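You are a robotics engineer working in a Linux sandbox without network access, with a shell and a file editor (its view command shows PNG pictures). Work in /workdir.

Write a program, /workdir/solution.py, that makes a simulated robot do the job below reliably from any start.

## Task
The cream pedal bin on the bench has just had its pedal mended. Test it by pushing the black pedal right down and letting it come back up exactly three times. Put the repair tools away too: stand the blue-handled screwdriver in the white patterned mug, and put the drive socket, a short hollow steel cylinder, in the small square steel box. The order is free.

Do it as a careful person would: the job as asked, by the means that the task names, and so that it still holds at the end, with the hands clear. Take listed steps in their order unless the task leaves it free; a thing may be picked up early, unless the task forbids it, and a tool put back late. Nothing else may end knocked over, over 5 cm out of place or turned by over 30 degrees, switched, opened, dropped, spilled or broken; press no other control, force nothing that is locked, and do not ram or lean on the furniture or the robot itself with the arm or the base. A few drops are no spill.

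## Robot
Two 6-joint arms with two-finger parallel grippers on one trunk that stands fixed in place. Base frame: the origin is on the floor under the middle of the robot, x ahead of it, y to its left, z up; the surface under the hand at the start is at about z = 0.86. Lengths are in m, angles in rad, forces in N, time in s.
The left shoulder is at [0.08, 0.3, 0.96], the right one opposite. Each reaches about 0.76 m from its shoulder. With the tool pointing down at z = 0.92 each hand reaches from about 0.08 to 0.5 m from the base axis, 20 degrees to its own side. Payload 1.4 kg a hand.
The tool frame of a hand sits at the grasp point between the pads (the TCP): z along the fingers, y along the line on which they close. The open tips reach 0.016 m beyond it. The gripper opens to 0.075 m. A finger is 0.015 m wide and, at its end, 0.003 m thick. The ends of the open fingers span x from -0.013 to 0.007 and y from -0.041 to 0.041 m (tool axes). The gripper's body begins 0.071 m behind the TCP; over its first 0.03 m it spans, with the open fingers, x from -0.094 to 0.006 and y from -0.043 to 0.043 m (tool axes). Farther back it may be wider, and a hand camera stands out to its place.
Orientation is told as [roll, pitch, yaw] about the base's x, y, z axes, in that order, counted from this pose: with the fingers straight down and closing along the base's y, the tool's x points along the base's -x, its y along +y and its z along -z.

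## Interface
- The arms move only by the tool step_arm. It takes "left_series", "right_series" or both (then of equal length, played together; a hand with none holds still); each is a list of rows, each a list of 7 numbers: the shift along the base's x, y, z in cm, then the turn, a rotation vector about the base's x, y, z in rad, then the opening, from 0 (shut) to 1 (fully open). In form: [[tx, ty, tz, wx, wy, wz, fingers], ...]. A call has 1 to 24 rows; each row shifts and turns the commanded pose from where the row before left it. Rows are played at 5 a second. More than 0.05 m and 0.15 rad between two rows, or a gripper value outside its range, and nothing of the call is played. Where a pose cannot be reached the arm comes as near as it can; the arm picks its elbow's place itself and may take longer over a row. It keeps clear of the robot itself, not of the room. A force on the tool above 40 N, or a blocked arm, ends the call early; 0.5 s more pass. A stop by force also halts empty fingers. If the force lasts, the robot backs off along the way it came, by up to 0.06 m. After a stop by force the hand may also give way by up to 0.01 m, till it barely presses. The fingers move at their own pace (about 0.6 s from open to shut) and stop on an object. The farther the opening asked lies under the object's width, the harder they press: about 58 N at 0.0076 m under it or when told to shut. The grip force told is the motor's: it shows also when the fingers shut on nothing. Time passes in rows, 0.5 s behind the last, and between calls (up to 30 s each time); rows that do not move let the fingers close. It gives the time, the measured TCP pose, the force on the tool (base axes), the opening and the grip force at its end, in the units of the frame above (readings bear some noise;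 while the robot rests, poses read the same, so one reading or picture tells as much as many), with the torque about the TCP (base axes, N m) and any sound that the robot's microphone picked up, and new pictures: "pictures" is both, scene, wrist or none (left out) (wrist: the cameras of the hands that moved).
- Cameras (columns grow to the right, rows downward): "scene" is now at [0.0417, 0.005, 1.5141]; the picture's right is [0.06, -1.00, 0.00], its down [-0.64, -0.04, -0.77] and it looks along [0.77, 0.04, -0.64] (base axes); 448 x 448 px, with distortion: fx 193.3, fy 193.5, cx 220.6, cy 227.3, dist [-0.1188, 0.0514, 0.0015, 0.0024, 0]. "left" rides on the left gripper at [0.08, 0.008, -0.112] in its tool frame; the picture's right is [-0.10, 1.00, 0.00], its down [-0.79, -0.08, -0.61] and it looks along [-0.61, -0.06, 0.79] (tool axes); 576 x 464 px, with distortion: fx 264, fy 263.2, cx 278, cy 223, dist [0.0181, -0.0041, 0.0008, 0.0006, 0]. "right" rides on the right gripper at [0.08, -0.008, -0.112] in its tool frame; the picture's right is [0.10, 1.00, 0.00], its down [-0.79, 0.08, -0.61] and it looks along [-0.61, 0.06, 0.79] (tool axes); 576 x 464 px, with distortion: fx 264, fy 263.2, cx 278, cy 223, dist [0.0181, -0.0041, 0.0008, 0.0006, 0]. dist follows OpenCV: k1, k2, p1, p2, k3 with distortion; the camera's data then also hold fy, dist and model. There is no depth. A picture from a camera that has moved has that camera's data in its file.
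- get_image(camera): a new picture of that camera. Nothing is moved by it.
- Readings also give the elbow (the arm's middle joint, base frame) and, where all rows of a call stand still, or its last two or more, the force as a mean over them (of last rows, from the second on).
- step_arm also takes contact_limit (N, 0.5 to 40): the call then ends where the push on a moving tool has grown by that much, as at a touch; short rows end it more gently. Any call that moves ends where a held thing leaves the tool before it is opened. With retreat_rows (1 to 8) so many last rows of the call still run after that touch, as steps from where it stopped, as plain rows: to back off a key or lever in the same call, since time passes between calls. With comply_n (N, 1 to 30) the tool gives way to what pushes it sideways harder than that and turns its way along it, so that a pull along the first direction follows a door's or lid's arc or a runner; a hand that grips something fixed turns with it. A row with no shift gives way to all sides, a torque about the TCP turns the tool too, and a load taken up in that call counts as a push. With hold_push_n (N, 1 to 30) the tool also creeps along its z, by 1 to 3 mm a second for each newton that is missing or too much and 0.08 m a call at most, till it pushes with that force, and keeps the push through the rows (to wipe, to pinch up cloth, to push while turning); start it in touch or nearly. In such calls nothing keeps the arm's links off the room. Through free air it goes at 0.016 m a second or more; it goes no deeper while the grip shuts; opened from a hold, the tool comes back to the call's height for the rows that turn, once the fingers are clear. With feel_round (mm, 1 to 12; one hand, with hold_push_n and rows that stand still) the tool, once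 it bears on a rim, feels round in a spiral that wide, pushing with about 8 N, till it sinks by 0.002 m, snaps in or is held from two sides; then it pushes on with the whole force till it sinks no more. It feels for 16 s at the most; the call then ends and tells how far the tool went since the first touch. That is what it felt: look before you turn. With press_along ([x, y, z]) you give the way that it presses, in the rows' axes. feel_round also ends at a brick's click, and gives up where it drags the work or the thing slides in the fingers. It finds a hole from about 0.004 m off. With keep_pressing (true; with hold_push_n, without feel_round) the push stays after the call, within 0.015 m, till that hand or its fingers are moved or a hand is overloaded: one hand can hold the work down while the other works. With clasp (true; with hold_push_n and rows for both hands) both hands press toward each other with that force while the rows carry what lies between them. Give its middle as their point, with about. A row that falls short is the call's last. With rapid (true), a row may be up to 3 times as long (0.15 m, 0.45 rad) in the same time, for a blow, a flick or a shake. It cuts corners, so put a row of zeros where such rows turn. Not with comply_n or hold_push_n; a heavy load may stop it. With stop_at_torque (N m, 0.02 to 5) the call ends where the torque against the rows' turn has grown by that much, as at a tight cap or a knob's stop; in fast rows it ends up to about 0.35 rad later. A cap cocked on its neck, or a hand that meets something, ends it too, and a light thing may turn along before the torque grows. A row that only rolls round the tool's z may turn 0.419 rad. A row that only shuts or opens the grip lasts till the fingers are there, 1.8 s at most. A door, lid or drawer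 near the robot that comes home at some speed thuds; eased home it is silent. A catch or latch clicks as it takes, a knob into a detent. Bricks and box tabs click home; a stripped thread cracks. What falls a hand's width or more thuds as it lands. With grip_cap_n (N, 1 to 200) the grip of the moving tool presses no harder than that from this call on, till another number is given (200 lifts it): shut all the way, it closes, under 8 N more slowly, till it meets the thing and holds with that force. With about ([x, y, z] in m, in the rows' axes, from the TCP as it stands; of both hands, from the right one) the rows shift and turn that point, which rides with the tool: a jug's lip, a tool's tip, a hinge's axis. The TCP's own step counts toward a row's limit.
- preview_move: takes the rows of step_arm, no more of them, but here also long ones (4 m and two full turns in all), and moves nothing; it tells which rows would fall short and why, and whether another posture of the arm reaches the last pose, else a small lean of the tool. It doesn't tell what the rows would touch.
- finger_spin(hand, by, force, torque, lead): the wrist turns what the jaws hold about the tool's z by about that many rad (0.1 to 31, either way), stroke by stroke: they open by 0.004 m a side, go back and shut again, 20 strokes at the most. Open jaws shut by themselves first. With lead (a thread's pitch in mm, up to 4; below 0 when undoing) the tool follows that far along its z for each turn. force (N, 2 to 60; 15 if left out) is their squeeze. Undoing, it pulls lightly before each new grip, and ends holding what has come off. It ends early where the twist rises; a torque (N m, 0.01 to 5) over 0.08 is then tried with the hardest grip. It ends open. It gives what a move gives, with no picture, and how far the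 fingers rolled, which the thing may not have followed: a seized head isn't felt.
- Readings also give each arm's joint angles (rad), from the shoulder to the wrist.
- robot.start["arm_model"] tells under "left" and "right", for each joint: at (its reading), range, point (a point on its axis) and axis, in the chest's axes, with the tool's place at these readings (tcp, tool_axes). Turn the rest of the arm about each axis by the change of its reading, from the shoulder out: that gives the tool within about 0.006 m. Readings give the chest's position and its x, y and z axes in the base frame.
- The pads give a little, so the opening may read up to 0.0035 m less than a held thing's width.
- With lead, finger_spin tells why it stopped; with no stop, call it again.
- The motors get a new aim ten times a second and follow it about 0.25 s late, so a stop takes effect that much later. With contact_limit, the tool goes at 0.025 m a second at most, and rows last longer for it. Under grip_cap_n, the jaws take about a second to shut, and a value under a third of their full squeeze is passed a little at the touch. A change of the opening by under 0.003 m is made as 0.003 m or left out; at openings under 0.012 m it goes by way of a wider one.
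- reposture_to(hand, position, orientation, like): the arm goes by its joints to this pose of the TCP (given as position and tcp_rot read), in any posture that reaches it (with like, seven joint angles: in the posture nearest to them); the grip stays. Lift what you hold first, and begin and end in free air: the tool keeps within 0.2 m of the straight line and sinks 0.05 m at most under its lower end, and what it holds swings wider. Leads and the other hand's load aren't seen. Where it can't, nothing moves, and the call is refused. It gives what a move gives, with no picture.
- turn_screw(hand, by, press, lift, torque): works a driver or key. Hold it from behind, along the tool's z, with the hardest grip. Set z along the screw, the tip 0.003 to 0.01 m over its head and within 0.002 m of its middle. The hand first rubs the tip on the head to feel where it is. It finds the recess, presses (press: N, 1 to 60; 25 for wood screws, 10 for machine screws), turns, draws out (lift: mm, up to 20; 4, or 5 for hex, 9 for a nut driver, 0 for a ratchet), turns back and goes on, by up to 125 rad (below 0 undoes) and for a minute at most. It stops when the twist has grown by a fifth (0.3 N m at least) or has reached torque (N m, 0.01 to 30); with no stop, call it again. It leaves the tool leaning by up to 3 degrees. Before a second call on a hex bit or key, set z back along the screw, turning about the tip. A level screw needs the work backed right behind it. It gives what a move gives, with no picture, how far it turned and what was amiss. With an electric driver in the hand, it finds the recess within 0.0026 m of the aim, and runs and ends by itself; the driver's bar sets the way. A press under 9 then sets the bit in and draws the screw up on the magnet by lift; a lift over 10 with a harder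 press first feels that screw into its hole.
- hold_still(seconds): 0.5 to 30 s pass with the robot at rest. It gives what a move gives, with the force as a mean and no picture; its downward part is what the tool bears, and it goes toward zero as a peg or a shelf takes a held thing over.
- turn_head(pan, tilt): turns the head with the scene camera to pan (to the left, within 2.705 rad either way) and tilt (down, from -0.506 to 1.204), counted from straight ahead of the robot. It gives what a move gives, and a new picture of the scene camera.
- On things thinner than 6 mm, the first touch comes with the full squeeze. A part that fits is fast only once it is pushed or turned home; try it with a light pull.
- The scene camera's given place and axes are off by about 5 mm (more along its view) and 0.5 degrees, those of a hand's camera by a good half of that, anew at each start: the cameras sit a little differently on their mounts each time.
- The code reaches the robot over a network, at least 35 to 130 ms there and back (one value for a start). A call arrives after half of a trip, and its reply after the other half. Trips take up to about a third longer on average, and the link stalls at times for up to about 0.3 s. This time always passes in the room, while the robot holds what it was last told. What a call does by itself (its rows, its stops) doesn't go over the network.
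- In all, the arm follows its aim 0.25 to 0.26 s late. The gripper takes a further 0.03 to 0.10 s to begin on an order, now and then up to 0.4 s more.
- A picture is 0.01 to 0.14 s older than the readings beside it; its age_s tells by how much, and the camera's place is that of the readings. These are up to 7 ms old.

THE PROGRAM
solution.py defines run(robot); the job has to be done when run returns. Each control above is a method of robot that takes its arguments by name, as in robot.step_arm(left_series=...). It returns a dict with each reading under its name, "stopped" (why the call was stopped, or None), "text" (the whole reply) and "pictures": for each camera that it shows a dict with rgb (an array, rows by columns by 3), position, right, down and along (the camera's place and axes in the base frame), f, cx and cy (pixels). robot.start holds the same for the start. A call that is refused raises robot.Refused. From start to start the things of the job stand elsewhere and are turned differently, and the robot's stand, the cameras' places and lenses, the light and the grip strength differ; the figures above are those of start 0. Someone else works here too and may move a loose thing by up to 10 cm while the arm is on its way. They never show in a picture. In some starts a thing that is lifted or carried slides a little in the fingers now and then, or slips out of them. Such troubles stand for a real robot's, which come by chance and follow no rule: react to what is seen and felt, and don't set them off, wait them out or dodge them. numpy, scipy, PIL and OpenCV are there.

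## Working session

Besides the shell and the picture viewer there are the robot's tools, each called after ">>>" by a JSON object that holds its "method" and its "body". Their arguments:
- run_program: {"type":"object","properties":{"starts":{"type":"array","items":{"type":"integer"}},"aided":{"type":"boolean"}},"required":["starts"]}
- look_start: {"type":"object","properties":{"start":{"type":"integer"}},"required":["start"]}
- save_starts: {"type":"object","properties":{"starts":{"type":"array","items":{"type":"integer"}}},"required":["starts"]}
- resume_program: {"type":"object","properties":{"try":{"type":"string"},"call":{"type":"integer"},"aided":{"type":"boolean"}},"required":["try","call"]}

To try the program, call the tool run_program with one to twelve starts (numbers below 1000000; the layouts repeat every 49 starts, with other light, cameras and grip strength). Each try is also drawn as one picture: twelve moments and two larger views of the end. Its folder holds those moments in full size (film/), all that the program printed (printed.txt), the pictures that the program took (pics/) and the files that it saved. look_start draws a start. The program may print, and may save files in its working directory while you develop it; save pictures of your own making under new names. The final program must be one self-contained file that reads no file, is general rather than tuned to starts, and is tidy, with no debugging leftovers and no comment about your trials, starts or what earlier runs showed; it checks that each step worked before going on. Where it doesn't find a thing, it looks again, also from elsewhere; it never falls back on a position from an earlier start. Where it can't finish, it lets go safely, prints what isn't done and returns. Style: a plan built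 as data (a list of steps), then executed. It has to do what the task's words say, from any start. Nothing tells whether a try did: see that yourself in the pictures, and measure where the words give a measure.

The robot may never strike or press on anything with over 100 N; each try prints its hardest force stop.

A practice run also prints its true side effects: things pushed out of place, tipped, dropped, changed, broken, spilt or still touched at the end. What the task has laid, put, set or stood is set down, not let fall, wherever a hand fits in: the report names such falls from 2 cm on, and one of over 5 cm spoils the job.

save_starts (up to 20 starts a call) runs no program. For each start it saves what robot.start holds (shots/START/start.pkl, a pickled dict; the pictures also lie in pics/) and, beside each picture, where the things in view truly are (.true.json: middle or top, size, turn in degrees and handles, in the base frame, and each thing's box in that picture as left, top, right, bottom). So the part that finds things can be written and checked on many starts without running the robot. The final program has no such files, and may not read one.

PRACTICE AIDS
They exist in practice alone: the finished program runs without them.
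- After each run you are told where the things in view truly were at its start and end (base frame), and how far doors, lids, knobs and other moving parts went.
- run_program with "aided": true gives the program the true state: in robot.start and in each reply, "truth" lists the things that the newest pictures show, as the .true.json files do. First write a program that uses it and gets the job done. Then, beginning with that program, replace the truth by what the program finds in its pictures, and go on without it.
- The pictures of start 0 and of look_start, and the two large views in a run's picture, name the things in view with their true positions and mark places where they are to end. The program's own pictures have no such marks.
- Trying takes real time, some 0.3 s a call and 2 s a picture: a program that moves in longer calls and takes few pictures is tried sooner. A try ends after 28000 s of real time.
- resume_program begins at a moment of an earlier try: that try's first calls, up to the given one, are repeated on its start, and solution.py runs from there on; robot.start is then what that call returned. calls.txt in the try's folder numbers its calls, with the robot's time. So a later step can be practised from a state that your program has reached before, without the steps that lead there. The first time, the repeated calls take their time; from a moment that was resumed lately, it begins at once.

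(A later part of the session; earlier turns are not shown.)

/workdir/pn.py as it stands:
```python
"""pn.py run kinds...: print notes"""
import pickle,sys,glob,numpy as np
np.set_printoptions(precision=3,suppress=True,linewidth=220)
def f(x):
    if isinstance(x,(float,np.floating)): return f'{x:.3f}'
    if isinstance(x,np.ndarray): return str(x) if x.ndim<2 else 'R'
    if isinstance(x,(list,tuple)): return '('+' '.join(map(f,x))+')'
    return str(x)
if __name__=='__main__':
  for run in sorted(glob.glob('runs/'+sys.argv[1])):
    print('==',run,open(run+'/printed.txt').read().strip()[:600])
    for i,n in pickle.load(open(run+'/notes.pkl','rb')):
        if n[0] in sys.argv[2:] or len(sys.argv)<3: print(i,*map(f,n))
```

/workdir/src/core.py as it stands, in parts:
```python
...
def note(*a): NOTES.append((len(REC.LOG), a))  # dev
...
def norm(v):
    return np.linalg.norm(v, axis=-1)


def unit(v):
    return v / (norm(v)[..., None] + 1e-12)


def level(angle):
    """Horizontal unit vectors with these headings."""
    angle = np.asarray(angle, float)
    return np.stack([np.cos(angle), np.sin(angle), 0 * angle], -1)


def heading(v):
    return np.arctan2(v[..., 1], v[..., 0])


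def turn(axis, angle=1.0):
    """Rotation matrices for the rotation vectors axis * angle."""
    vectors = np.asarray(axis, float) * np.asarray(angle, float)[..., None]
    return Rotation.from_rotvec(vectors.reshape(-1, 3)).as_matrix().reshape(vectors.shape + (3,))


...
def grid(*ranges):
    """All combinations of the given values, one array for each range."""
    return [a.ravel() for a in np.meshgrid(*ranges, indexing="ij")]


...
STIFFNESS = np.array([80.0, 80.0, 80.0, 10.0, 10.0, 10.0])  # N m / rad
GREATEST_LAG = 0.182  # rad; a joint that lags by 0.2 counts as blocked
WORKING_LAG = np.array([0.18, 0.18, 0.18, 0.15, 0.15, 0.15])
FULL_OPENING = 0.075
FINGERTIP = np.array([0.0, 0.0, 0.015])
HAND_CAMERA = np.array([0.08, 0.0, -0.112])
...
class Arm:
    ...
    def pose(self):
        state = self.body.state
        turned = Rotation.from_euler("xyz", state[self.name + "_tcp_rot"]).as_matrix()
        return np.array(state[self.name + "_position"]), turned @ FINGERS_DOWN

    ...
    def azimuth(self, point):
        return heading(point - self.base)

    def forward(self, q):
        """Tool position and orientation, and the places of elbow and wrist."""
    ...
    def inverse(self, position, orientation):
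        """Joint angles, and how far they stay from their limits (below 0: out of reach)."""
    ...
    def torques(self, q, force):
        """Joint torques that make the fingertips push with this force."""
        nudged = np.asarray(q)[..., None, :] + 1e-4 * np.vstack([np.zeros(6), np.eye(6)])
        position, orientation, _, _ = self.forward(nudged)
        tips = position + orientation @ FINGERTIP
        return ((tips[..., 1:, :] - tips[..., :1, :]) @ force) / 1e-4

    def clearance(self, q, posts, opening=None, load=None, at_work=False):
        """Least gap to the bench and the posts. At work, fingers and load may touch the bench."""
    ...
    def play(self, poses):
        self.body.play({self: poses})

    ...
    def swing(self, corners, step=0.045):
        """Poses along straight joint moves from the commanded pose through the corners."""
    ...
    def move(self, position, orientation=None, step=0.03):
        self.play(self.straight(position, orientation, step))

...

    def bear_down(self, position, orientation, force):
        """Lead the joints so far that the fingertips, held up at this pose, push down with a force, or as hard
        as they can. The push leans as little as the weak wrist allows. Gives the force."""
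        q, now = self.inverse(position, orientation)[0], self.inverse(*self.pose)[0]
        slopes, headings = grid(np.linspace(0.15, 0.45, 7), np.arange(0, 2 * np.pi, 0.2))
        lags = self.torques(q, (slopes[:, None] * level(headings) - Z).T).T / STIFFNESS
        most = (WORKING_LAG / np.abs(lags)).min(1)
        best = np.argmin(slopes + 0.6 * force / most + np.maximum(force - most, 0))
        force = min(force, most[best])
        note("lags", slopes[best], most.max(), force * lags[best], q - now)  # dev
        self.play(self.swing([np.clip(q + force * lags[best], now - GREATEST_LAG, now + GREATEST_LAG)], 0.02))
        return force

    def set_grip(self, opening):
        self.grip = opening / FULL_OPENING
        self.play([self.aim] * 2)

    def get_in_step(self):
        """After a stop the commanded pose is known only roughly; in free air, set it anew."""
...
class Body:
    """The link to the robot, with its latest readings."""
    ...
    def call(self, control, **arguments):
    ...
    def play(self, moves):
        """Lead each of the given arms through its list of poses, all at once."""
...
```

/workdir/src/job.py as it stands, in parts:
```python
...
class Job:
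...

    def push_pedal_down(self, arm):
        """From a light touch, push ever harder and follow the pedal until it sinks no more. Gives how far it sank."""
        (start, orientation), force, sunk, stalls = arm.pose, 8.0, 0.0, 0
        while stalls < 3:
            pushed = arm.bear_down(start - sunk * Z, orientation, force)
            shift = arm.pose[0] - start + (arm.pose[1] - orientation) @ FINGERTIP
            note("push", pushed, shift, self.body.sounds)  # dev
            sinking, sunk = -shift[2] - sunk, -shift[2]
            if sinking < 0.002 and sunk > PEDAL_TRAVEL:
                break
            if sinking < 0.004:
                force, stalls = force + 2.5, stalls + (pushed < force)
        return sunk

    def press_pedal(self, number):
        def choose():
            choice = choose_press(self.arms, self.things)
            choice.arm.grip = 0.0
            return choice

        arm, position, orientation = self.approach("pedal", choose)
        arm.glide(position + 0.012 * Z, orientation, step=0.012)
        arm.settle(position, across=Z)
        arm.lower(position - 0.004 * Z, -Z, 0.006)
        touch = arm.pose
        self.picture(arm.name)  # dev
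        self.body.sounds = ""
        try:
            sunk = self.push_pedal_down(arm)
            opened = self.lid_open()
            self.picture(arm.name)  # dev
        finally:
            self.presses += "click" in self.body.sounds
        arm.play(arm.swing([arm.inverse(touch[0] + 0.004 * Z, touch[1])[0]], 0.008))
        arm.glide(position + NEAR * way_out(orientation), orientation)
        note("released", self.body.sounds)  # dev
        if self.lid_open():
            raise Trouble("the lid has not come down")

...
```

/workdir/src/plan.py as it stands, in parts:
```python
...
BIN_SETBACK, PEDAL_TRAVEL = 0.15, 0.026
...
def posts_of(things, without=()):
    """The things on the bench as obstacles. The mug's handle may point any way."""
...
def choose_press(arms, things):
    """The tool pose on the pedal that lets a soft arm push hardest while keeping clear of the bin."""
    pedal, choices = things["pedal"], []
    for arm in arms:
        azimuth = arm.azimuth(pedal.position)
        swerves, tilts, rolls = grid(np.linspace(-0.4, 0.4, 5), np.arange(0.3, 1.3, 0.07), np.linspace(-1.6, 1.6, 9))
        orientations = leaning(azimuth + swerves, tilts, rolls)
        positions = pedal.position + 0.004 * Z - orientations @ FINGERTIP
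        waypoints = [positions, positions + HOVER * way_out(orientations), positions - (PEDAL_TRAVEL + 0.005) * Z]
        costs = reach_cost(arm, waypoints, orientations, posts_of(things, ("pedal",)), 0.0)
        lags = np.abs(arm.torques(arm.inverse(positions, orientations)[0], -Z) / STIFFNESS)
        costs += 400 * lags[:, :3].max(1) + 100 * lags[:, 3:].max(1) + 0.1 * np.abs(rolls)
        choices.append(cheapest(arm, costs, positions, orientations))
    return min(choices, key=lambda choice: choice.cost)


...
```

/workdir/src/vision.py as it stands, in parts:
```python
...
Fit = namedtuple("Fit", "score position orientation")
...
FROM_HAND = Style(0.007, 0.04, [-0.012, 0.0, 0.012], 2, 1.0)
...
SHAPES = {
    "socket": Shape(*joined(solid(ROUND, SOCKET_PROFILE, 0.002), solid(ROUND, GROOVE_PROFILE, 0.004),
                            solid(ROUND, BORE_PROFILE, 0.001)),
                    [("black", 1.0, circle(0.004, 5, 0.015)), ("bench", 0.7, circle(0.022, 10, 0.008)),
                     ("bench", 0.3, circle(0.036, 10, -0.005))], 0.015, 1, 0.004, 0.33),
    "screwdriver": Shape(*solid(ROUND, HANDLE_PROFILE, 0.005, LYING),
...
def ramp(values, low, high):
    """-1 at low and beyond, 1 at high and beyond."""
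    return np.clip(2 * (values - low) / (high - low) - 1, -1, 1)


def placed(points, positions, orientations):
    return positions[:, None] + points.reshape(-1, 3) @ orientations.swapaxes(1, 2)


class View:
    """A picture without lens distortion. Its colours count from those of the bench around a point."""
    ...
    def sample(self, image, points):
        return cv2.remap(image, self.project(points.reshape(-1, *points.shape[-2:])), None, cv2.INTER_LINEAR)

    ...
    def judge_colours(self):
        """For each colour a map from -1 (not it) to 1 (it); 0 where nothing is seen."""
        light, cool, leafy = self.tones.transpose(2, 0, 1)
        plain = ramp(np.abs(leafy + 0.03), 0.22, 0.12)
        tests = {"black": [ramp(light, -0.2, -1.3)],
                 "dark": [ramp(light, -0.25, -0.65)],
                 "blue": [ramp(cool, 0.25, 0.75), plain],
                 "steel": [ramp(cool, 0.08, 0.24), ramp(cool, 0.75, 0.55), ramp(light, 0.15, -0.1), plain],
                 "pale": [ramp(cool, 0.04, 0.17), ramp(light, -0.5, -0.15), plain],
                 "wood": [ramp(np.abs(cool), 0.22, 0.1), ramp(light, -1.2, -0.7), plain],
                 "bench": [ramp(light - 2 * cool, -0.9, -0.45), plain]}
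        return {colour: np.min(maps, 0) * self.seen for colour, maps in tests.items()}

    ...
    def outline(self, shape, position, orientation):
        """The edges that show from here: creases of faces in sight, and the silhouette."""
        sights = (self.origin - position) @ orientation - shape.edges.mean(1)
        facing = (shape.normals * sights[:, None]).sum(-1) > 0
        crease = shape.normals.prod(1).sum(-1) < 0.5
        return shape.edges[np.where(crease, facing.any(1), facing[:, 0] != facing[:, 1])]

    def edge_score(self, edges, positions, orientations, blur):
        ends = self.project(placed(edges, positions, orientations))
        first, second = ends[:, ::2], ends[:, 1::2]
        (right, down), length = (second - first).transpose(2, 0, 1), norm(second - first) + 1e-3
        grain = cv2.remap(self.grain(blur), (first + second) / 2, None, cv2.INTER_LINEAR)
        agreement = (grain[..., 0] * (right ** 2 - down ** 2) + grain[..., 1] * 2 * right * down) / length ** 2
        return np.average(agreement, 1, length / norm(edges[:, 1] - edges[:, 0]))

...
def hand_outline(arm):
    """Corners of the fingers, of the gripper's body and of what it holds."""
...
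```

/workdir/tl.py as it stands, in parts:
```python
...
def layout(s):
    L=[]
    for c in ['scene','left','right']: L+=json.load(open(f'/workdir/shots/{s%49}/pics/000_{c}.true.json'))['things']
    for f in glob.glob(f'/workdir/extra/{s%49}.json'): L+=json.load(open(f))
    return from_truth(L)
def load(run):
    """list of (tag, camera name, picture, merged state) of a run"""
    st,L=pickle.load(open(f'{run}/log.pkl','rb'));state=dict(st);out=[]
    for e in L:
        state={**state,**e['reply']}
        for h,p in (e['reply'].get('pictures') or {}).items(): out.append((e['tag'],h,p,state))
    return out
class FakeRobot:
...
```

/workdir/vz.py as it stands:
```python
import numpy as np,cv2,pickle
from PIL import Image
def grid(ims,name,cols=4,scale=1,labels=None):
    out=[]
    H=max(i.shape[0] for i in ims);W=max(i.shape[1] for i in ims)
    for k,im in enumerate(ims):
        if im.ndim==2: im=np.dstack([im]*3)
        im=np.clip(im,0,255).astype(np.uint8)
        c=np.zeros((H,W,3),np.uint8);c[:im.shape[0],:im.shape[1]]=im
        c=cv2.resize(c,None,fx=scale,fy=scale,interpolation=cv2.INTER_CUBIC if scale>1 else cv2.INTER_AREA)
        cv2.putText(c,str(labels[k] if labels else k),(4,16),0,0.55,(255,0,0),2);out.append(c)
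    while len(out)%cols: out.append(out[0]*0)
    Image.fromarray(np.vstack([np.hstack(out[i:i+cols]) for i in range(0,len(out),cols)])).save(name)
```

```bash
cd /workdir; ls runs/*/log.pkl | tr '\n' ' '; echo; cat runs/013_start30/printed.txt | cut -c1-190 | head -50; tail -45 runs/013_start30/solution.py
```

```text
runs/006_start0/log.pkl runs/007_start0/log.pkl runs/008_start0/log.pkl runs/009_start0/log.pkl runs/010_start0/log.pkl runs/012_start132/log.pkl runs/012_start22/log.pkl runs/012_start30/log.pkl runs/012_start34/log.pkl runs/012_start46/log.pkl runs/012_start71/log.pkl runs/012_start83/log.pkl runs/012_start95/log.pkl runs/013_start30/log.pkl runs/014_start30/log.pkl runs/015_start19/log.pkl runs/015_start26/log.pkl runs/015_start27/log.pkl runs/015_start32/log.pkl runs/016_start19/log.pkl runs/016_start26/log.pkl runs/016_start27/log.pkl runs/016_start32/log.pkl runs/017_start32/log.pkl runs/018_start19/log.pkl runs/018_start30/log.pkl runs/018_start32/log.pkl runs/018_start46/log.pkl runs/019_start19/log.pkl runs/019_start30/log.pkl runs/019_start32/log.pkl runs/019_start41/log.pkl 
ramp1 row 24 F 28 lag 170 dq [0.17 0.09 0.25] Fr [-3.5, -0.5, 1.5] p [0.5841, 0.3989, 0.8731] ): the arm was blocked (hand on 
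ramp2 row 14 F 31 lag 180 dq [0.19 0.13 0.18] Fr [-3.0, -1.5, 4.5] p [0.5735, 0.3981, 0.8732] ): the arm was blocked (hand on 
hold13 row 18 F 13 lag 76 dq [0.08 0.05 0.07] Fr [-8.0, -1.4, 17.6] p [0.5757, 0.3984, 0.8703] 
hold15 row 18 F 15 lag 87 dq [0.09 0.07 0.07] Fr [-6.3, -1.6, 20.0] p [0.5752, 0.3991, 0.8698] 
hold17 row 18 F 17 lag 98 dq [0.1  0.06 0.1 ] Fr [-9.0, -2.6, 22.1] p [0.5741, 0.3994, 0.8694] 
hold19 row 19 F 19 lag 107 dq [0.1  0.08 0.1 ] Fr [-8.7, -1.0, 24.0] p [0.5738, 0.3981, 0.8664] 
hold21 row 19 F 21 lag 115 dq [0.12 0.08 0.13] Fr [-9.7, -1.3, 26.9] p [0.5725, 0.3984, 0.8632] 
hold25 row 20 F 25 lag 135 dq [0.13 0.1  0.14] Fr [-9.7, -0.6, 28.7] p [0.5705, 0.3978, 0.8603] 
k40 ramp1 row 23 F 27 lag 144 dq [0.17 0.11 0.09] Fr [-1.7, 0.3, 2.7] p [0.5778, 0.3997, 0.8735] ): the arm was blocked (hand on 
k40 hold19 row 19 F 19 lag 98 dq [0.11 0.07 0.07] Fr [-11.2, -1.7, 22.1] p [0.5771, 0.3987, 0.8692] 
fx ramp1 row 24 F 32 lag 140 dq [0.17 0.09 0.08] Fr [-1.5, -0.7, 1.8] p [0.5803, 0.4009, 0.8738] ): the arm was blocked (hand on 
fx hold21 row 19 F 21 lag 89 dq [0.11 0.06 0.05] Fr [-10.6, -1.9, 22.0] p [0.5775, 0.4002, 0.8697] 
hp row 18 F 13 lag 72 dq [0.06 0.05 0.08] Fr [-12.8, -1.4, 25.8] p [0.5765, 0.3987, 0.8646] 
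hp2 row 7 F 21 lag 128 dq [0.13 0.09 0.14] Fr [-1.5, -0.3, 3.5] p [0.5791, 0.3998, 0.8733] : the arm was blocked (hand on s
comply row 20 F 25 lag 136 dq [0.13 0.1  0.16] Fr [-8.5, -1.1, 27.5] p [0.5725, 0.399, 0.8602] 
rapid row 20 F 25 lag 136 dq [0.13 0.1  0.15] Fr [-10.3, -0.9, 29.0] p [0.5722, 0.3992, 0.8602] 
import sys
sys.path.insert(0,'/workdir')
from dev import *
import io,contextlib,re
K=np.array([90,90,90,20,20,20.])
def run(robot):
    D=Dev(robot);h='left'
    quiet=lambda: contextlib.redirect_stdout(io.StringIO())
    R=toolR(0.2,0.75);p=np.array([0.58,0.40,0.875])
    with quiet():
        D.lift(h)
    def land():
        with quiet():
            D.go(h,D.pose(h)[0]+[0,0,0.03],line=True,grip=0)
            D.go(h,p+[0,0,0.03],R,grip=0)
            D.go(h,p+[0,0,-0.025],R,line=True,step=0.8)
        return D.pose(h)[0][2]
    def pose(F,z,fx=0,Kk=K):
        q=ik(h,[p[0],p[1],z],R)[0]
        return fk(h,q+jac(h,q,np.array([0,0,0.015]))[:3].T@(F*np.array([fx*np.cos(.2),fx*np.sin(.2),-1]))/Kk)[:2]
    def test(name,Fs,fx=0,Kk=K,**kw):
        z=land()
        P=[pose(F,z,fx,Kk) for F in Fs]
        with quiet(): r=D.play(h,P,**kw)
        m=re.search(r'row (\d+)',r['stopped'] or '');i=int(m.group(1))-1 if m else len(Fs)-1
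        qc=ik(h,*P[i])[0];q=q6(r,h)
        print(name,'row',i+1,'F',Fs[i],'lag',round(np.linalg.norm(P[i][0]-r[h+'_position'])*1e3),'dq',(qc-q).round(2)[1:4],'Fr',r[h+'_force'],'p',r[h+'_position'],(r['stopped'] or '')[28:60])
    test('ramp1',list(range(5,29)))
    test('ramp2',list(range(5,45,2)))
    test('hold13',[5,9,13]+[13]*15)
    test('hold15',[5,9,13]+[15]*15)
    test('hold17',[5,9,13]+[17]*15)
    test('hold19',[5,9,13,17]+[19]*15)
    test('hold21',[5,9,13,17]+[21]*15)
    test('hold25',[5,9,13,17,21]+[25]*15)
    K2=np.array([90,90,90,40,20,20.])
    test('k40 ramp1',list(range(5,29)),Kk=K2)
    test('k40 hold19',[5,9,13,17]+[19]*15,Kk=K2)
    test('fx ramp1',list(range(9,33)),fx=0.4)
    test('fx hold21',[5,9,13,17]+[21]*15,fx=0.4)
    test('hp',[5,9,13]+[13]*15,hold_push_n=25,press_along=[0,0,-1])
    test('hp2',[5,9,13,17,21]+[21]*15,hold_push_n=25,press_along=[0,0,-1],keep_pressing=True)
    test('comply',[5,9,13,17,21]+[25]*15,comply_n=30)
    test('rapid',[5,9,13,17,21]+[25]*15,rapid=True)
    D.save()
```

```bash
cd /workdir; cat runs/014_start30/printed.txt | cut -c1-190 | tail -32; tail -32 runs/014_start30/solution.py
```

```text
a row 8 [0.05 0.03 0.  ] lag 38 dq [0.052 0.013 0.024] Fr [-5.0, -1.0, 7.8] dp [-0. -1. -1.] 
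b row 8 [0.05 0.03 0.08] lag 53 dq [0.051 0.026 0.078] Fr [-4.4, -0.4, 7.5] dp [-2. -1. -1.] 
c row 10 [0.08 0.05 0.05] lag 70 dq [0.08  0.038 0.064] Fr [-6.7, -1.5, 14.1] dp [-1. -1. -3.] 
d row 10 [0.08 0.05 0.15] lag 90 dq [0.077 0.046 0.145] Fr [-2.1, -0.4, 11.5] dp [-2.  0. -3.] 
e row 10 [0.08 0.05 0.2 ] lag 107 dq [0.079 0.056 0.204] Fr [-1.6, 0.1, -0.5] dp [3. 1. 2.] ): the arm was blocked (hand on 
f row 10 [0.08 0.05 0.25] lag 120 dq [0.079 0.058 0.259] Fr [0.8, 0.3, 0.5] dp [4. 1. 4.] ): the arm was blocked (hand on 
g row 10 [0.12 0.07 0.1 ] lag 107 dq [0.116 0.064 0.105] Fr [-9.9, -2.0, 18.1] dp [-1. -0. -4.] 
h row 10 [0.12 0.07 0.2 ] lag 125 dq [0.116 0.067 0.189] Fr [-2.2, -0.8, 17.7] dp [-3. -1. -5.] 
i row 10 [0.15 0.09 0.12] lag 130 dq [0.144 0.068 0.146] Fr [-9.7, -2.0, 23.6] dp [-2. -1. -8.] 
j row 10 [0.17 0.1  0.12] lag 141 dq [0.16  0.071 0.153] Fr [-12.3, -2.9, 25.6] dp [ -3.   0. -11.] 
k row 12 [0.19 0.1  0.12] lag 148 dq [0.176 0.08  0.138] Fr [-11.6, -2.6, 28.8] dp [ -4.   1. -12.] 
l row 12 [0.15 0.12 0.2 ] lag 167 dq [0.159 0.083 0.259] Fr [-2.3, 0.3, 1.2] dp [ 1. -0. -0.] ): the arm was blocked (hand on 
m row 22 [0.22 0.11 0.11] lag 177 dq [0.224 0.091 0.144] Fr [-2.5, 0.7, 2.5] dp [ 1. -0. -0.] ): the arm was blocked (hand on 
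n row 24 [0.16 0.1  0.4 ] lag 198 dq [0.16  0.102 0.391] Fr [-6.6, -0.8, 5.1] dp [-1.  1.  0.] ): the arm was blocked (hand on 
        D.go(h,p+[0,0,0.04],R,grip=0)
    def land():
        with quiet():
            D.go(h,D.pose(h)[0]+[0,0,0.04],R,line=True,grip=0)
            r=robot.reposture_to(hand=h,position=list(p+[0,0,0.04]),orientation=list(rpy_of(R)))
            D.r=r;D.cmd[h]=(p+[0,0,0.04],R)
            D.go(h,p+[0,0,-0.012],R,line=True,step=0.8)
        return D.pose(h)[0]
    def test(name,dqs,**kw):
        p0=land();q0=ik(h,p0,R)[0]
        P=[fk(h,q0+np.r_[0,d,0,0])[:2] for d in dqs]
        with quiet(): r=D.play(h,P,**kw)
        m=re.search(r'row (\d+)',r['stopped'] or '');i=int(m.group(1))-1 if m else len(P)-1
        qc=ik(h,*P[i])[0];q=q6(r,h)
        print(name,'row',i+1,np.round(dqs[i],3),'lag',round(np.linalg.norm(P[i][0]-r[h+'_position'])*1e3),'dq',(qc-q).round(3)[1:4],'Fr',r[h+'_force'],'dp',((r[h+'_position']-p0)*1e3).round(),(r['stopped'] or '')[28:60])
    ramp=lambda a,b,n=24,hold=0:[np.array(a)+(np.array(b)-a)*(k+1)/n for k in range(n)]+[np.array(b)]*hold
    z=[0,0,0]
    test('a',ramp(z,[.05,.03,.0],4,4))
    test('b',ramp(z,[.05,.03,.08],4,4))
    test('c',ramp(z,[.08,.05,.05],6,4))
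    test('d',ramp(z,[.08,.05,.15],6,4))
    test('e',ramp(z,[.08,.05,.20],6,4))
    test('f',ramp(z,[.08,.05,.25],6,4))
    test('g',ramp(z,[.12,.07,.1],6,4))
    test('h',ramp(z,[.12,.07,.2],6,4))
    test('i',ramp(z,[.15,.09,.12],6,4))
    test('j',ramp(z,[.17,.10,.12],6,4))
    test('k',ramp(z,[.19,.10,.12],8,4))
    test('l',ramp(z,[.15,.12,.2],8,4))
    test('m',ramp(z,[.24,.12,.12],24))
    test('n',ramp(z,[.16,.10,.40],24))
    D.save()
```

```bash
cd /workdir; python - <<'E'
import pickle,numpy as np
st,L=pickle.load(open('runs/018_start19/log.pkl','rb'))
for i in (15,16): print(np.round(L[i]['args']['right_series'],3));print('\n'.join(l for l in L[i]['reply']['text'].split('\n') if 'left' not in l and 'chest' not in l))
E
cat runs/018_start19/calls.txt | sed -n 14,19p | cut -c1-200; python pn.py 019_start41 spot choice glance
```

```text
[[-0.386 -0.329 -1.803 -0.021  0.04  -0.004  0.   ]
 [-0.447 -0.347 -1.786 -0.021  0.04  -0.003  0.   ]
 [-0.507 -0.364 -1.766 -0.021  0.04  -0.003  0.   ]
 [-0.567 -0.381 -1.744 -0.021  0.04  -0.002  0.   ]
 [-0.626 -0.398 -1.72  -0.021  0.041 -0.002  0.   ]]
t: 24.4
right_position: [0.7435, -0.0426, 0.922]
right_tcp_rot: [1.101, 0.016, -1.224]
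right_force: [-7.4, -1.9, 6.9]
right_ft_torque: [0.03, -0.07, 0.14]
right_opening: 0.0
right_finger_force: 39.2
right_joint angles: [0.286, 1.203, 0.0, 0.709, 0.131, 1.51, 1.557]
right_elbow: [0.3151, -0.2249, 1.0549]
right joints allow a turn about the tool's z of: [0.524, -0.524]
head pan, tilt: [-0.075, 0.848]
[[-0.048 -0.014 -0.514  0.    -0.     0.     0.   ]]
t: 25.6
right_position: [0.7447, -0.04, 0.9305]
right_tcp_rot: [1.129, 0.023, -1.218]
right_force: [-5.6, -1.0, 0.4]
right_ft_torque: [0.13, -0.1, 0.0]
right_opening: 0.0
right_finger_force: 38.3
right_joint angles: [0.288, 1.194, 0.0, 0.716, 0.105, 1.503, 1.564]
right_elbow: [0.315, -0.2249, 1.0569]
right joints allow a turn about the tool's z of: [0.349, -0.524]
head pan, tilt: [-0.075, 0.848]
stops so far: 1
stopped in row 1 (right hand): the arm was blocked (hand on something outside); the commanded pose is now the measured one
14 22.8 s step_arm
15 22.8 s get_image
16 24.4 s step_arm
17 25.6 s step_arm
18 27.0 s step_arm
19 27.8 s reposture_to
== runs/019_start41 first press of the pedal: the hand's camera does not see the pedal
Not done: first press of the pedal
4 glance pedal (0.508 [ 0.732 -0.052  0.904] R)
4 glance mug (0.204 [0.732 0.349 0.86 ] R)
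4 glance screwdriver (0.586 [0.539 0.052 0.873] R)
4 glance box (0.452 [ 0.681 -0.387  0.86 ] R)
4 glance socket (0.630 [ 0.494 -0.151  0.875] R)
5 glance pedal (0.503 [ 0.731 -0.052  0.904] R)
5 glance mug (0.211 [0.731 0.35  0.859] R)
5 glance screwdriver (0.591 [0.539 0.053 0.872] R)
5 glance box (0.463 [ 0.68  -0.387  0.86 ] R)
5 glance socket (0.631 [ 0.494 -0.151  0.875] R)
5 choice pedal (6.313 right [ 0.718 -0.054  0.915] R)
7 spot pedal (0.193 [ 0.79  -0.08   0.878] R)
```

```bash
cd /workdir; cat > src/extra.py <<'E'

PLAN=[s for s in PLAN if s.words in ("clear the view","find the things","first press of the pedal")]
def push(self,arm):
    start,R0=arm.pose;out=level(arm.azimuth(start));tip=lambda:arm.pose[0]+arm.pose[1]@FINGERTIP
    t0=tip();q0=arm.inverse(start,R0)[0];note("pose",q0)
    def go(name,Fs,s,dz=0):
        P=[]
        for F in Fs:
            lags=arm.torques(q0,F*(s*out-Z))/STIFFNESS;P.append(q0+lags)
        self.body.sounds=''
        poses=arm.swing(P,0.045) if len(Fs)<3 else [arm.forward(q)[:2] for q in P]
        try: arm.play(poses);why=''
        except Trouble as e: why=str(e)[:30]
        note("t",name,Fs[-1],len(poses),(tip()-t0)*1000,(P[-1]-arm.inverse(*arm.pose)[0])[1:5],(poses[-1][0]-arm.pose[0])*1000,why,self.body.sounds)
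        return not why
    def land():
        arm.move(start+0.02*Z,R0);arm.get_in_step();arm.move(start-0.004*Z,R0,0.008)
    for F in (7,8,9,10,11,12):
        if not go('A',[F],0.6):break
    land()
    for F in (11,12,13,14):
        if not go('B',[F],0.8):break
    land()
    go('C',[3,6,9,12,15,15,15,12,9,6],0.4)
    land()
    go('D',[3,6,9,12,15,18,18,18,18,15,12,9,7],0.4)
    land()
    go('E',[3,6,9,12,15,18,20,20,20,20,18,15,12,9,7],0.4)
    land()
    return 0
Job.push_pedal_down=push
E
python build.py dev
```

```text
1213 lines
```

>>> {"method": "run_program", "body": {"starts": [19], "aided": true}}

```text
start 19: the program ran to its end; ended at 52 s after 41 calls; force stops 0; side effects: none; picture: runs/020_start19/film.png
truly, at the start (base frame, m): pedal middle [0.75, -0.037, 0.899], turned to -0.0 degrees (shut 0.0, open 6.0); 70 mm blue screwdriver middle [0.578, 0.166, 0.873], turned 114.0 degrees; site mug top [0.647, 0.327, 0.866], turned 102.0 degrees; 19 mm drive socket middle [0.68, -0.014, 0.875], turned 146.0 degrees; steel back box top [0.582, -0.279, 0.863], turned 85.0 degrees; steel back box middle [0.582, -0.279, 0.872], turned 85.0 degrees; patterned mug middle [0.643, 0.345, 0.913], turned 102.0 degrees; stud finder middle [0.66, 0.62, 0.874], turned -80.0 degrees; voltage pen middle [0.811, -0.375, 0.87], turned 85.0 degrees; voltage pen switch middle [0.806, -0.428, 0.884], turned to -0.0 degrees (shut 0.0, open 40.0)
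truly, at the end (base frame, m): pedal middle [0.75, -0.037, 0.899], turned to -0.0 degrees (shut 0.0, open 6.0); 70 mm blue screwdriver middle [0.578, 0.166, 0.873], turned 114.0 degrees; site mug top [0.647, 0.327, 0.866], turned 102.0 degrees; 19 mm drive socket middle [0.68, -0.014, 0.875], turned 146.0 degrees; steel back box top [0.582, -0.279, 0.863], turned 85.0 degrees; pedal bin middle [0.9, -0.037, 1.032], turned -90.0 degrees; steel back box middle [0.582, -0.279, 0.872], turned 85.0 degrees; pedal bin lid middle [0.899, -0.037, 1.223], turned to -0.0 degrees (shut 0.0, open 94.0); voltage pen middle [0.811, -0.375, 0.87], turned 85.0 degrees; patterned mug middle [0.643, 0.345, 0.913], turned 102.0 degrees
truly, parts that move: pedal turns from 0 (shut) to 6 (open) degrees: -0 at the start, -0 to -0 on the way, -0 at the end; voltage pen switch turns from 0 (shut) to 40 (open) degrees: -0 at the start, -0 to -0 on the way, -0 at the end; pedal bin lid turns from 0 (shut) to 94 (open) degrees: -0 at the start, -0 to -0 on the way, -0 at the end
All done.
```

```bash
cd /workdir; python pn.py '020*' t pose
```

```text
== runs/020_start19 All done.
15 pose [0.29  1.201 0.695 0.141 1.501 1.565]
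16 t A 7 2 [ 1.535 -2.377 -3.499] [ 0.066 -0.002  0.157  0.028] [-22.08   -9.567 -78.154]  
17 t A 8 1 [ 1.314 -2.11  -4.134] [0.072 0.016 0.152 0.022] [-25.792 -11.955 -88.891]  
18 t A 9 1 [ 1.111 -1.86  -5.675] [0.079 0.02  0.167 0.022] [-29.733 -14.312 -98.496]  
19 t A 10 1 [ 3.568 -0.422  4.732] [0.094 0.027 0.206 0.033] [ -36.399  -17.738 -119.46 ] stopped in row 1 (right hand): 
23 t B 11 3 [ 0.866 -2.001 -6.502] [0.08  0.069 0.13  0.048] [ -32.839  -18.11  -113.311]  
24 t B 12 1 [2.889 1.752 2.805] [0.101 0.044 0.205 0.064] [ -38.757  -23.794 -132.262] stopped in row 1 (right hand): 
28 t C 6 10 [-0.226  1.654 -3.294] [0.055 0.008 0.137 0.016] [-19.446 -11.715 -70.885]  
31 t D 7 13 [-0.492 -0.817 -4.268] [0.063 0.024 0.133 0.019] [-23.498 -11.276 -81.991]  thud
34 t E 7 15 [-0.454 -0.31  -5.175] [0.053 0.047 0.112 0.021] [-23.598 -11.776 -81.191]  thud
```

```bash
cd /workdir; python - <<'E'
s=open('src/core.py').read()
a=s.index('    def bear_down');b=s.index('    def set_grip')
s=s[:a]+'''    def yields(self, q, slope):
        """How far each joint gives for each newton that the fingertips push down, the push leaning outward."""
        return self.torques(q, slope * level(-self.side * q[0]) - Z) / STIFFNESS

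    def bear_down(self, depth, force):
        """From a touch, push something down by a depth and hold it there, in one call. The command leads the joints
        by what they give. The wrist may lag far on the way but not at the end, so there the push eases and leans."""
        position, orientation = self.pose
        shares = np.linspace(0.1, 1, 10)
        way = self.inverse(position - depth * shares[:, None] ** 3 * Z, orientation)[0]
        force = min(force, ARM_LAG / np.abs(self.yields(way[-1], 0.3)[:3]).max())
        stroke = [q + share * force * self.yields(q, 0.3) for q, share in zip(way, shares)]
        for slope in np.linspace(0.2, 0.65, 10):
            held = min(0.75 * force, WRIST_LAG / np.abs(self.yields(way[-1], slope)[3:]).max())
            if held == 0.75 * force:
                break
        stroke += stroke[-1:] * 3 + list(np.linspace(stroke[-1], way[-1] + held * self.yields(way[-1], slope), 5))
        note("stroke", force, held, slope, force * self.yields(way[-1], 0.3))  # dev
        self.play(list(zip(*self.forward(stroke)[:2])))

'''+s[b:]
a=s.index('GREATEST_LAG =');b=s.index('FULL_OPENING =')
s=s[:a]+'ARM_LAG, WRIST_LAG = 0.175, 0.155  # rad; a joint that lags by 0.2 counts as blocked\n'+s[b:]
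open('src/core.py','w').write(s)
s=open('src/job.py').read()
a=s.index('    def push_pedal_down');b=s.index('    def press_pedal')
s=s[:a]+s[b:]
s=s.replace('''            sunk = self.push_pedal_down(arm)
''','''            arm.bear_down(PEDAL_TRAVEL + 0.008, 21.0)
            shift = arm.pose[0] - touch[0] + (arm.pose[1] - touch[1]) @ FINGERTIP
            note("push", shift, arm.inverse(*arm.aim)[0] - arm.inverse(*arm.pose)[0], self.body.sounds)  # dev
''')
s=s.replace("touch[1])[0]], 0.008))","touch[1])[0]], 0.015))")
open('src/job.py','w').write(s)
s=open('src/plan.py').read()
s=s.replace("swerves, tilts, rolls = grid(np.linspace(-0.4, 0.4, 5), np.arange(0.3, 1.3, 0.07), np.linspace(-1.6, 1.6, 9))",
"swerves, tilts, rolls = grid(np.linspace(-0.4, 0.4, 5), np.arange(0.3, 1.3, 0.04), [-1.6, -1.3, 1.3, 1.6])")
s=s.replace(" + 100 * lags[:, 3:].max(1) + 0.1 * np.abs(rolls)"," + 100 * lags[:, 3:].max(1)")
open('src/plan.py','w').write(s)
open('src/extra.py','w').write('''
PLAN=[s for s in PLAN if s.words in ("clear the view","find the things","first press of the pedal")]
''')
E
python build.py dev
python - <<'E'
import sys;sys.path.insert(0,'/workdir')
from tl import *
from vz import grid as G
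np.set_printoptions(precision=2,suppress=True,linewidth=200)
st=pickle.load(open('shots/0/start.pkl','rb'));b=Body(FakeRobot(st))
for s in range(49):
    T=layout(s);c=choose_press(b.arms,T);a=c.arm;q=a.inverse(c.position,c.orientation)[0]
    cam=c.position+c.orientation@HAND_CAMERA
    print(s,a.name[0],f'{c.cost:.1f} t{np.arccos(-c.orientation[2,2]):.2f} r{q[5]:.1f} g{a.clearance(q,posts_of(T,("pedal",)),0.0,at_work=True)*1000:.0f} e{unit(cam-T["pedal"].position)[2]:.2f}',end=' | ' if s%4<3 else '\n')
P=[p['rgb'] for t,h,p,st in load('runs/019_start41')][-2:]+[p['rgb'] for t,h,p,st in load('runs/018_start46')][:1]
G(P,'viz/a.png',3,0.9)
E
```

```text
1178 lines
0 l 5.0 t0.70 r-1.1 g22 e0.67 | 1 r 5.2 t0.74 r-1.2 g22 e0.65 | 2 l 5.3 t0.78 r-1.2 g22 e0.63 | 3 l 4.8 t0.62 r-1.1 g22 e0.71
4 r 4.8 t0.62 r-1.1 g22 e0.71 | 5 r 4.8 t0.46 r-1.5 g21 e0.78 | 6 r 4.7 t0.58 r-1.1 g21 e0.73 | 7 r 5.5 t0.86 r-1.2 g23 e0.58
8 r 5.0 t0.66 r-1.1 g21 e0.69 | 9 r 4.9 t0.66 r-1.1 g22 e0.69 | 10 r 5.1 t0.66 r-1.0 g22 e0.60 | 11 l 5.0 t0.70 r-1.1 g22 e0.67
12 l 4.6 t0.54 r-1.1 g21 e0.75 | 13 l 4.8 t0.62 r-1.1 g22 e0.71 | 14 r 4.6 t0.54 r-1.1 g21 e0.75 | 15 r 5.2 t0.78 r-0.9 g22 e0.52
16 r 5.3 t0.70 r-1.1 g22 e0.57 | 17 l 5.0 t0.66 r-1.1 g21 e0.69 | 18 l 5.5 t0.86 r-1.2 g23 e0.58 | 19 r 6.6 t1.06 r1.6 g22 e0.45
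20 l 5.0 t0.70 r-1.1 g22 e0.67 | 21 l 4.9 t0.66 r-1.1 g22 e0.69 | 22 l 4.2 t0.46 r-0.8 g20 e0.71 | 23 r 4.6 t0.54 r-1.1 g21 e0.75
24 l 5.2 t0.74 r-1.2 g22 e0.65 | 25 r 5.7 t0.66 r-1.5 g22 e0.69 | 26 l 3.7 t0.46 r-0.8 g20 e0.71 | 27 r 3.9 t0.42 r-1.1 g20 e0.79
28 r 5.2 t0.74 r-1.2 g22 e0.65 | 29 r 5.8 t0.98 r-1.3 g23 e0.50 | 30 l 4.4 t0.50 r-1.1 g21 e0.76 | 31 r 5.0 t0.58 r-1.2 g21 e0.65
32 l 5.1 t0.70 r-1.2 g22 e0.67 | 33 r 4.1 t0.42 r-1.1 g20 e0.79 | 34 r 4.2 t0.46 r-0.8 g20 e0.71 | 35 r 5.6 t0.90 r-1.2 g23 e0.56
36 r 5.5 t0.86 r-1.2 g22 e0.58 | 37 r 5.4 t0.74 r-1.1 g22 e0.55 | 38 r 5.0 t0.66 r-1.1 g22 e0.69 | 39 l 5.5 t0.78 r-1.1 g22 e0.52
40 r 5.5 t0.78 r-1.1 g22 e0.52 | 41 r 6.2 t0.94 r-1.6 g23 e0.53 | 42 r 4.9 t0.66 r-0.8 g21 e0.60 | 43 r 6.9 t1.10 r-1.1 g23 e0.28
44 r 3.6 t0.46 r-1.0 g20 e0.78 | 45 l 5.0 t0.70 r-1.1 g22 e0.67 | 46 l 4.7 t0.38 r-1.4 g18 e0.74 | 47 l 4.7 t0.58 r-1.1 g21 e0.73
48 r 4.4 t0.46 r-1.0 g20 e0.71 | 
```

View /workdir/viz/a.png

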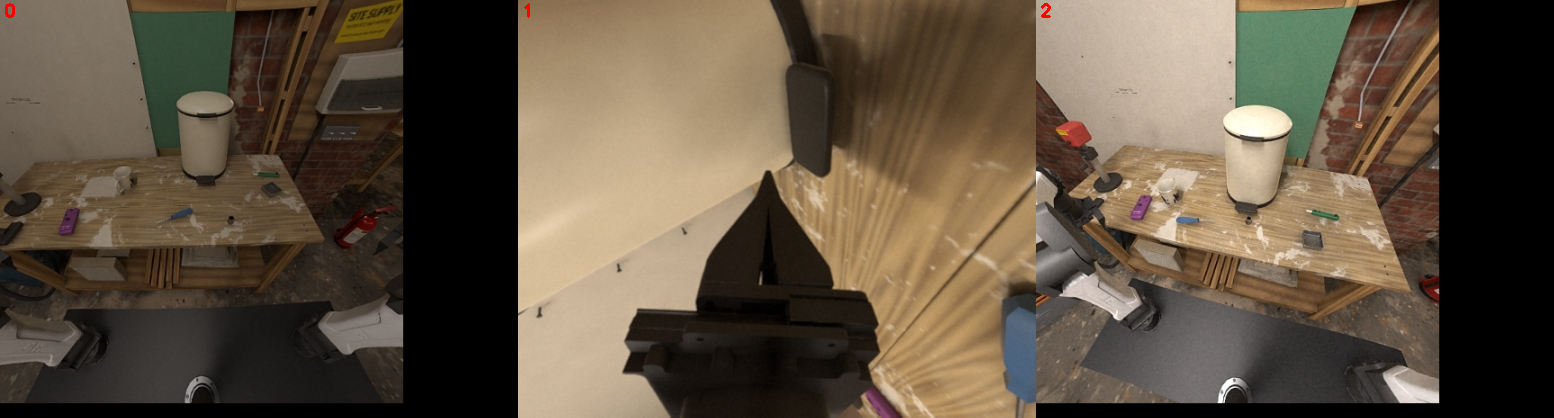

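```bash
cd /workdir; cat > /tmp/pv.py <<'E'
import sys;sys.path.insert(0,'/workdir')
from tl import *
from vision import *
np.set_printoptions(precision=2,suppress=True,linewidth=200)
for run in ['019_start41','019_start32','019_start19','019_start30','018_start46']:
    s=int(run.split('start')[1]);T=layout(s)['pedal']
    for t,h,p,st in [x for x in load('runs/'+run) if x[1]!='scene'][:2]:
        b=Body(FakeRobot(st));a=b.arms[h=='right']
        v=View(p,T.position,0.1,hand_outline(a));sh=SHAPES['pedal']
        fits=v.fits('pedal',FROM_HAND,T.position,0.13,Fit(0,T.position,turn(Z,heading(T.axis))))
        f=min(fits,key=lambda f:norm(f.position-T.position))
        P,R=f.position[None],f.orientation[None]
        print(run,np.array([x.score for x in fits]),'| near',round(f.score,2),(f.position-T.position)*1000,'edge',v.edge_score(v.outline(sh,f.position,f.orientation),P,R,1.0),
          [(c,v.sample(v.colours[c],placed(pts,P,R)).mean().round(2).item(),np.median(v.sample(v.tones,placed(pts,P,R))[0],0)) for c,_,pts in sh.cues[:2]])
E
python /tmp/pv.py
```

```text
019_start41 [0.2  0.18 0.17 0.16 0.16 0.16 0.15] | near 0.16 [ 2.83 12.04 16.82] edge [0.41] [('dark', -0.5299999713897705, array([-0.34,  0.3 , -0.05], dtype=float32)), ('pale', 1.0, array([ 0.78,  0.28, -0.02], dtype=float32))]
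019_start32 [0.24 0.24 0.24 0.24 0.17 0.09 0.08] | near 0.24 [ 0.32  3.   -1.64] edge [0.47] [('dark', 0.4300000071525574, array([-0.6 ,  0.25, -0.03], dtype=float32)), ('pale', 0.6000000238418579, array([ 0.57,  0.25, -0.01], dtype=float32))]
019_start32 [0.23 0.21 0.21 0.21 0.2  0.2  0.16] | near 0.23 [ 1.47  3.37 -2.18] edge [0.48] [('dark', 0.4699999988079071, array([-0.74,  0.2 , -0.03], dtype=float32)), ('pale', 0.4699999988079071, array([ 0.54,  0.25, -0.02], dtype=float32))]
019_start19 [0.45 0.44 0.44 0.44 0.44 0.42 0.42] | near 0.44 [ 3.94  0.41 11.85] edge [0.51] [('dark', 1.0, array([-0.68,  0.24, -0.05], dtype=float32)), ('pale', 0.9200000166893005, array([ 0.3 ,  0.2 , -0.02], dtype=float32))]
019_start19 [0.42 0.42 0.42 0.42 0.42 0.4  0.37] | near 0.42 [ 1.75  0.95 10.79] edge [0.5] [('dark', 0.9900000095367432, array([-0.67,  0.25, -0.05], dtype=float32)), ('pale', 0.8299999833106995, array([ 0.32,  0.22, -0.02], dtype=float32))]
019_start30 [0.45 0.45 0.45 0.45 0.45 0.45 0.44] | near 0.45 [-3.47  5.09 -4.57] edge [0.47] [('dark', 1.0, array([-0.97,  0.24, -0.06], dtype=float32)), ('pale', 0.8899999856948853, array([ 0.45,  0.22, -0.02], dtype=float32))]
019_start30 [0.38 0.38 0.38 0.38 0.38 0.38 0.37] | near 0.38 [-3.29  7.32 -2.31] edge [0.42] [('dark', 1.0, array([-1.09,  0.24, -0.06], dtype=float32)), ('pale', 0.7900000214576721, array([ 0.41,  0.23, -0.02], dtype=float32))]
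018_start46 [0.41 0.41 0.41 0.41 0.41 0.41 0.4 ] | near 0.41 [  6.08 -27.26   8.54] edge [0.47] [('dark', 0.8799999952316284, array([-1.15,  0.25, -0.05], dtype=float32)), ('pale', 0.800000011920929, array([ 0.3 ,  0.22, -0.02], dtype=float32))]
018_start46 [0.48 0.48 0.48 0.48 0.48 0.48 0.48] | near 0.48 [  5.21 -26.74  11.76] edge [0.51] [('dark', 1.0, array([-1.03,  0.29, -0.06], dtype=float32)), ('pale', 0.8799999952316284, array([ 0.36,  0.23, -0.02], dtype=float32))]
```

```bash
cd /workdir; python - <<'E'
s=open('src/vision.py').read()
s=s.replace('''"dark": [ramp(light, -0.25, -0.65)],''','''"dark": [ramp(light - cool, -0.25, -0.6), ramp(light, 0.1, -0.15), ramp(cool, -0.05, 0.1)],''')
open('src/vision.py','w').write(s)
E
python /tmp/pv.py | cut -c1-120; python build.py dev
```

```text
019_start41 [0.41 0.4  0.4  0.4  0.4  0.4  0.39] | near 0.4 [ 4.79 12.57 16.77] edge [0.41] [('dark', 0.949999988079071,
019_start32 [0.35 0.35 0.35 0.35 0.35 0.35 0.35] | near 0.35 [ 0.26  3.16 -1.76] edge [0.48] [('dark', 1.0, array([-0.59
019_start32 [0.33 0.33 0.33 0.32 0.3  0.3  0.18] | near 0.3 [ 1.63  2.54 -2.25] edge [0.47] [('dark', 0.9399999976158142
019_start19 [0.45 0.45 0.45 0.45 0.45 0.43 0.43] | near 0.45 [ 5.19  0.11 11.09] edge [0.52] [('dark', 1.0, array([-0.68
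019_start19 [0.42 0.42 0.42 0.42 0.38 0.38 0.37] | near 0.37 [6.8  1.84 7.11] edge [0.42] [('dark', 1.0, array([-0.67,  
019_start30 [0.46 0.45 0.45 0.45 0.45 0.43 0.42] | near 0.43 [-4.55  5.51 -2.62] edge [0.45] [('dark', 1.0, array([-0.98
019_start30 [0.37 0.37 0.37 0.37 0.37 0.37 0.37] | near 0.37 [-2.97  7.24 -2.31] edge [0.41] [('dark', 0.959999978542327
018_start46 [0.41 0.41 0.41 0.41 0.4  0.4  0.39] | near 0.39 [  5.77 -26.69  10.12] edge [0.45] [('dark', 0.879999995231
018_start46 [0.48 0.48 0.48 0.48 0.48 0.48 0.48] | near 0.48 [  5.12 -26.52  12.32] edge [0.51] [('dark', 1.0, array([-1
1178 lines
```

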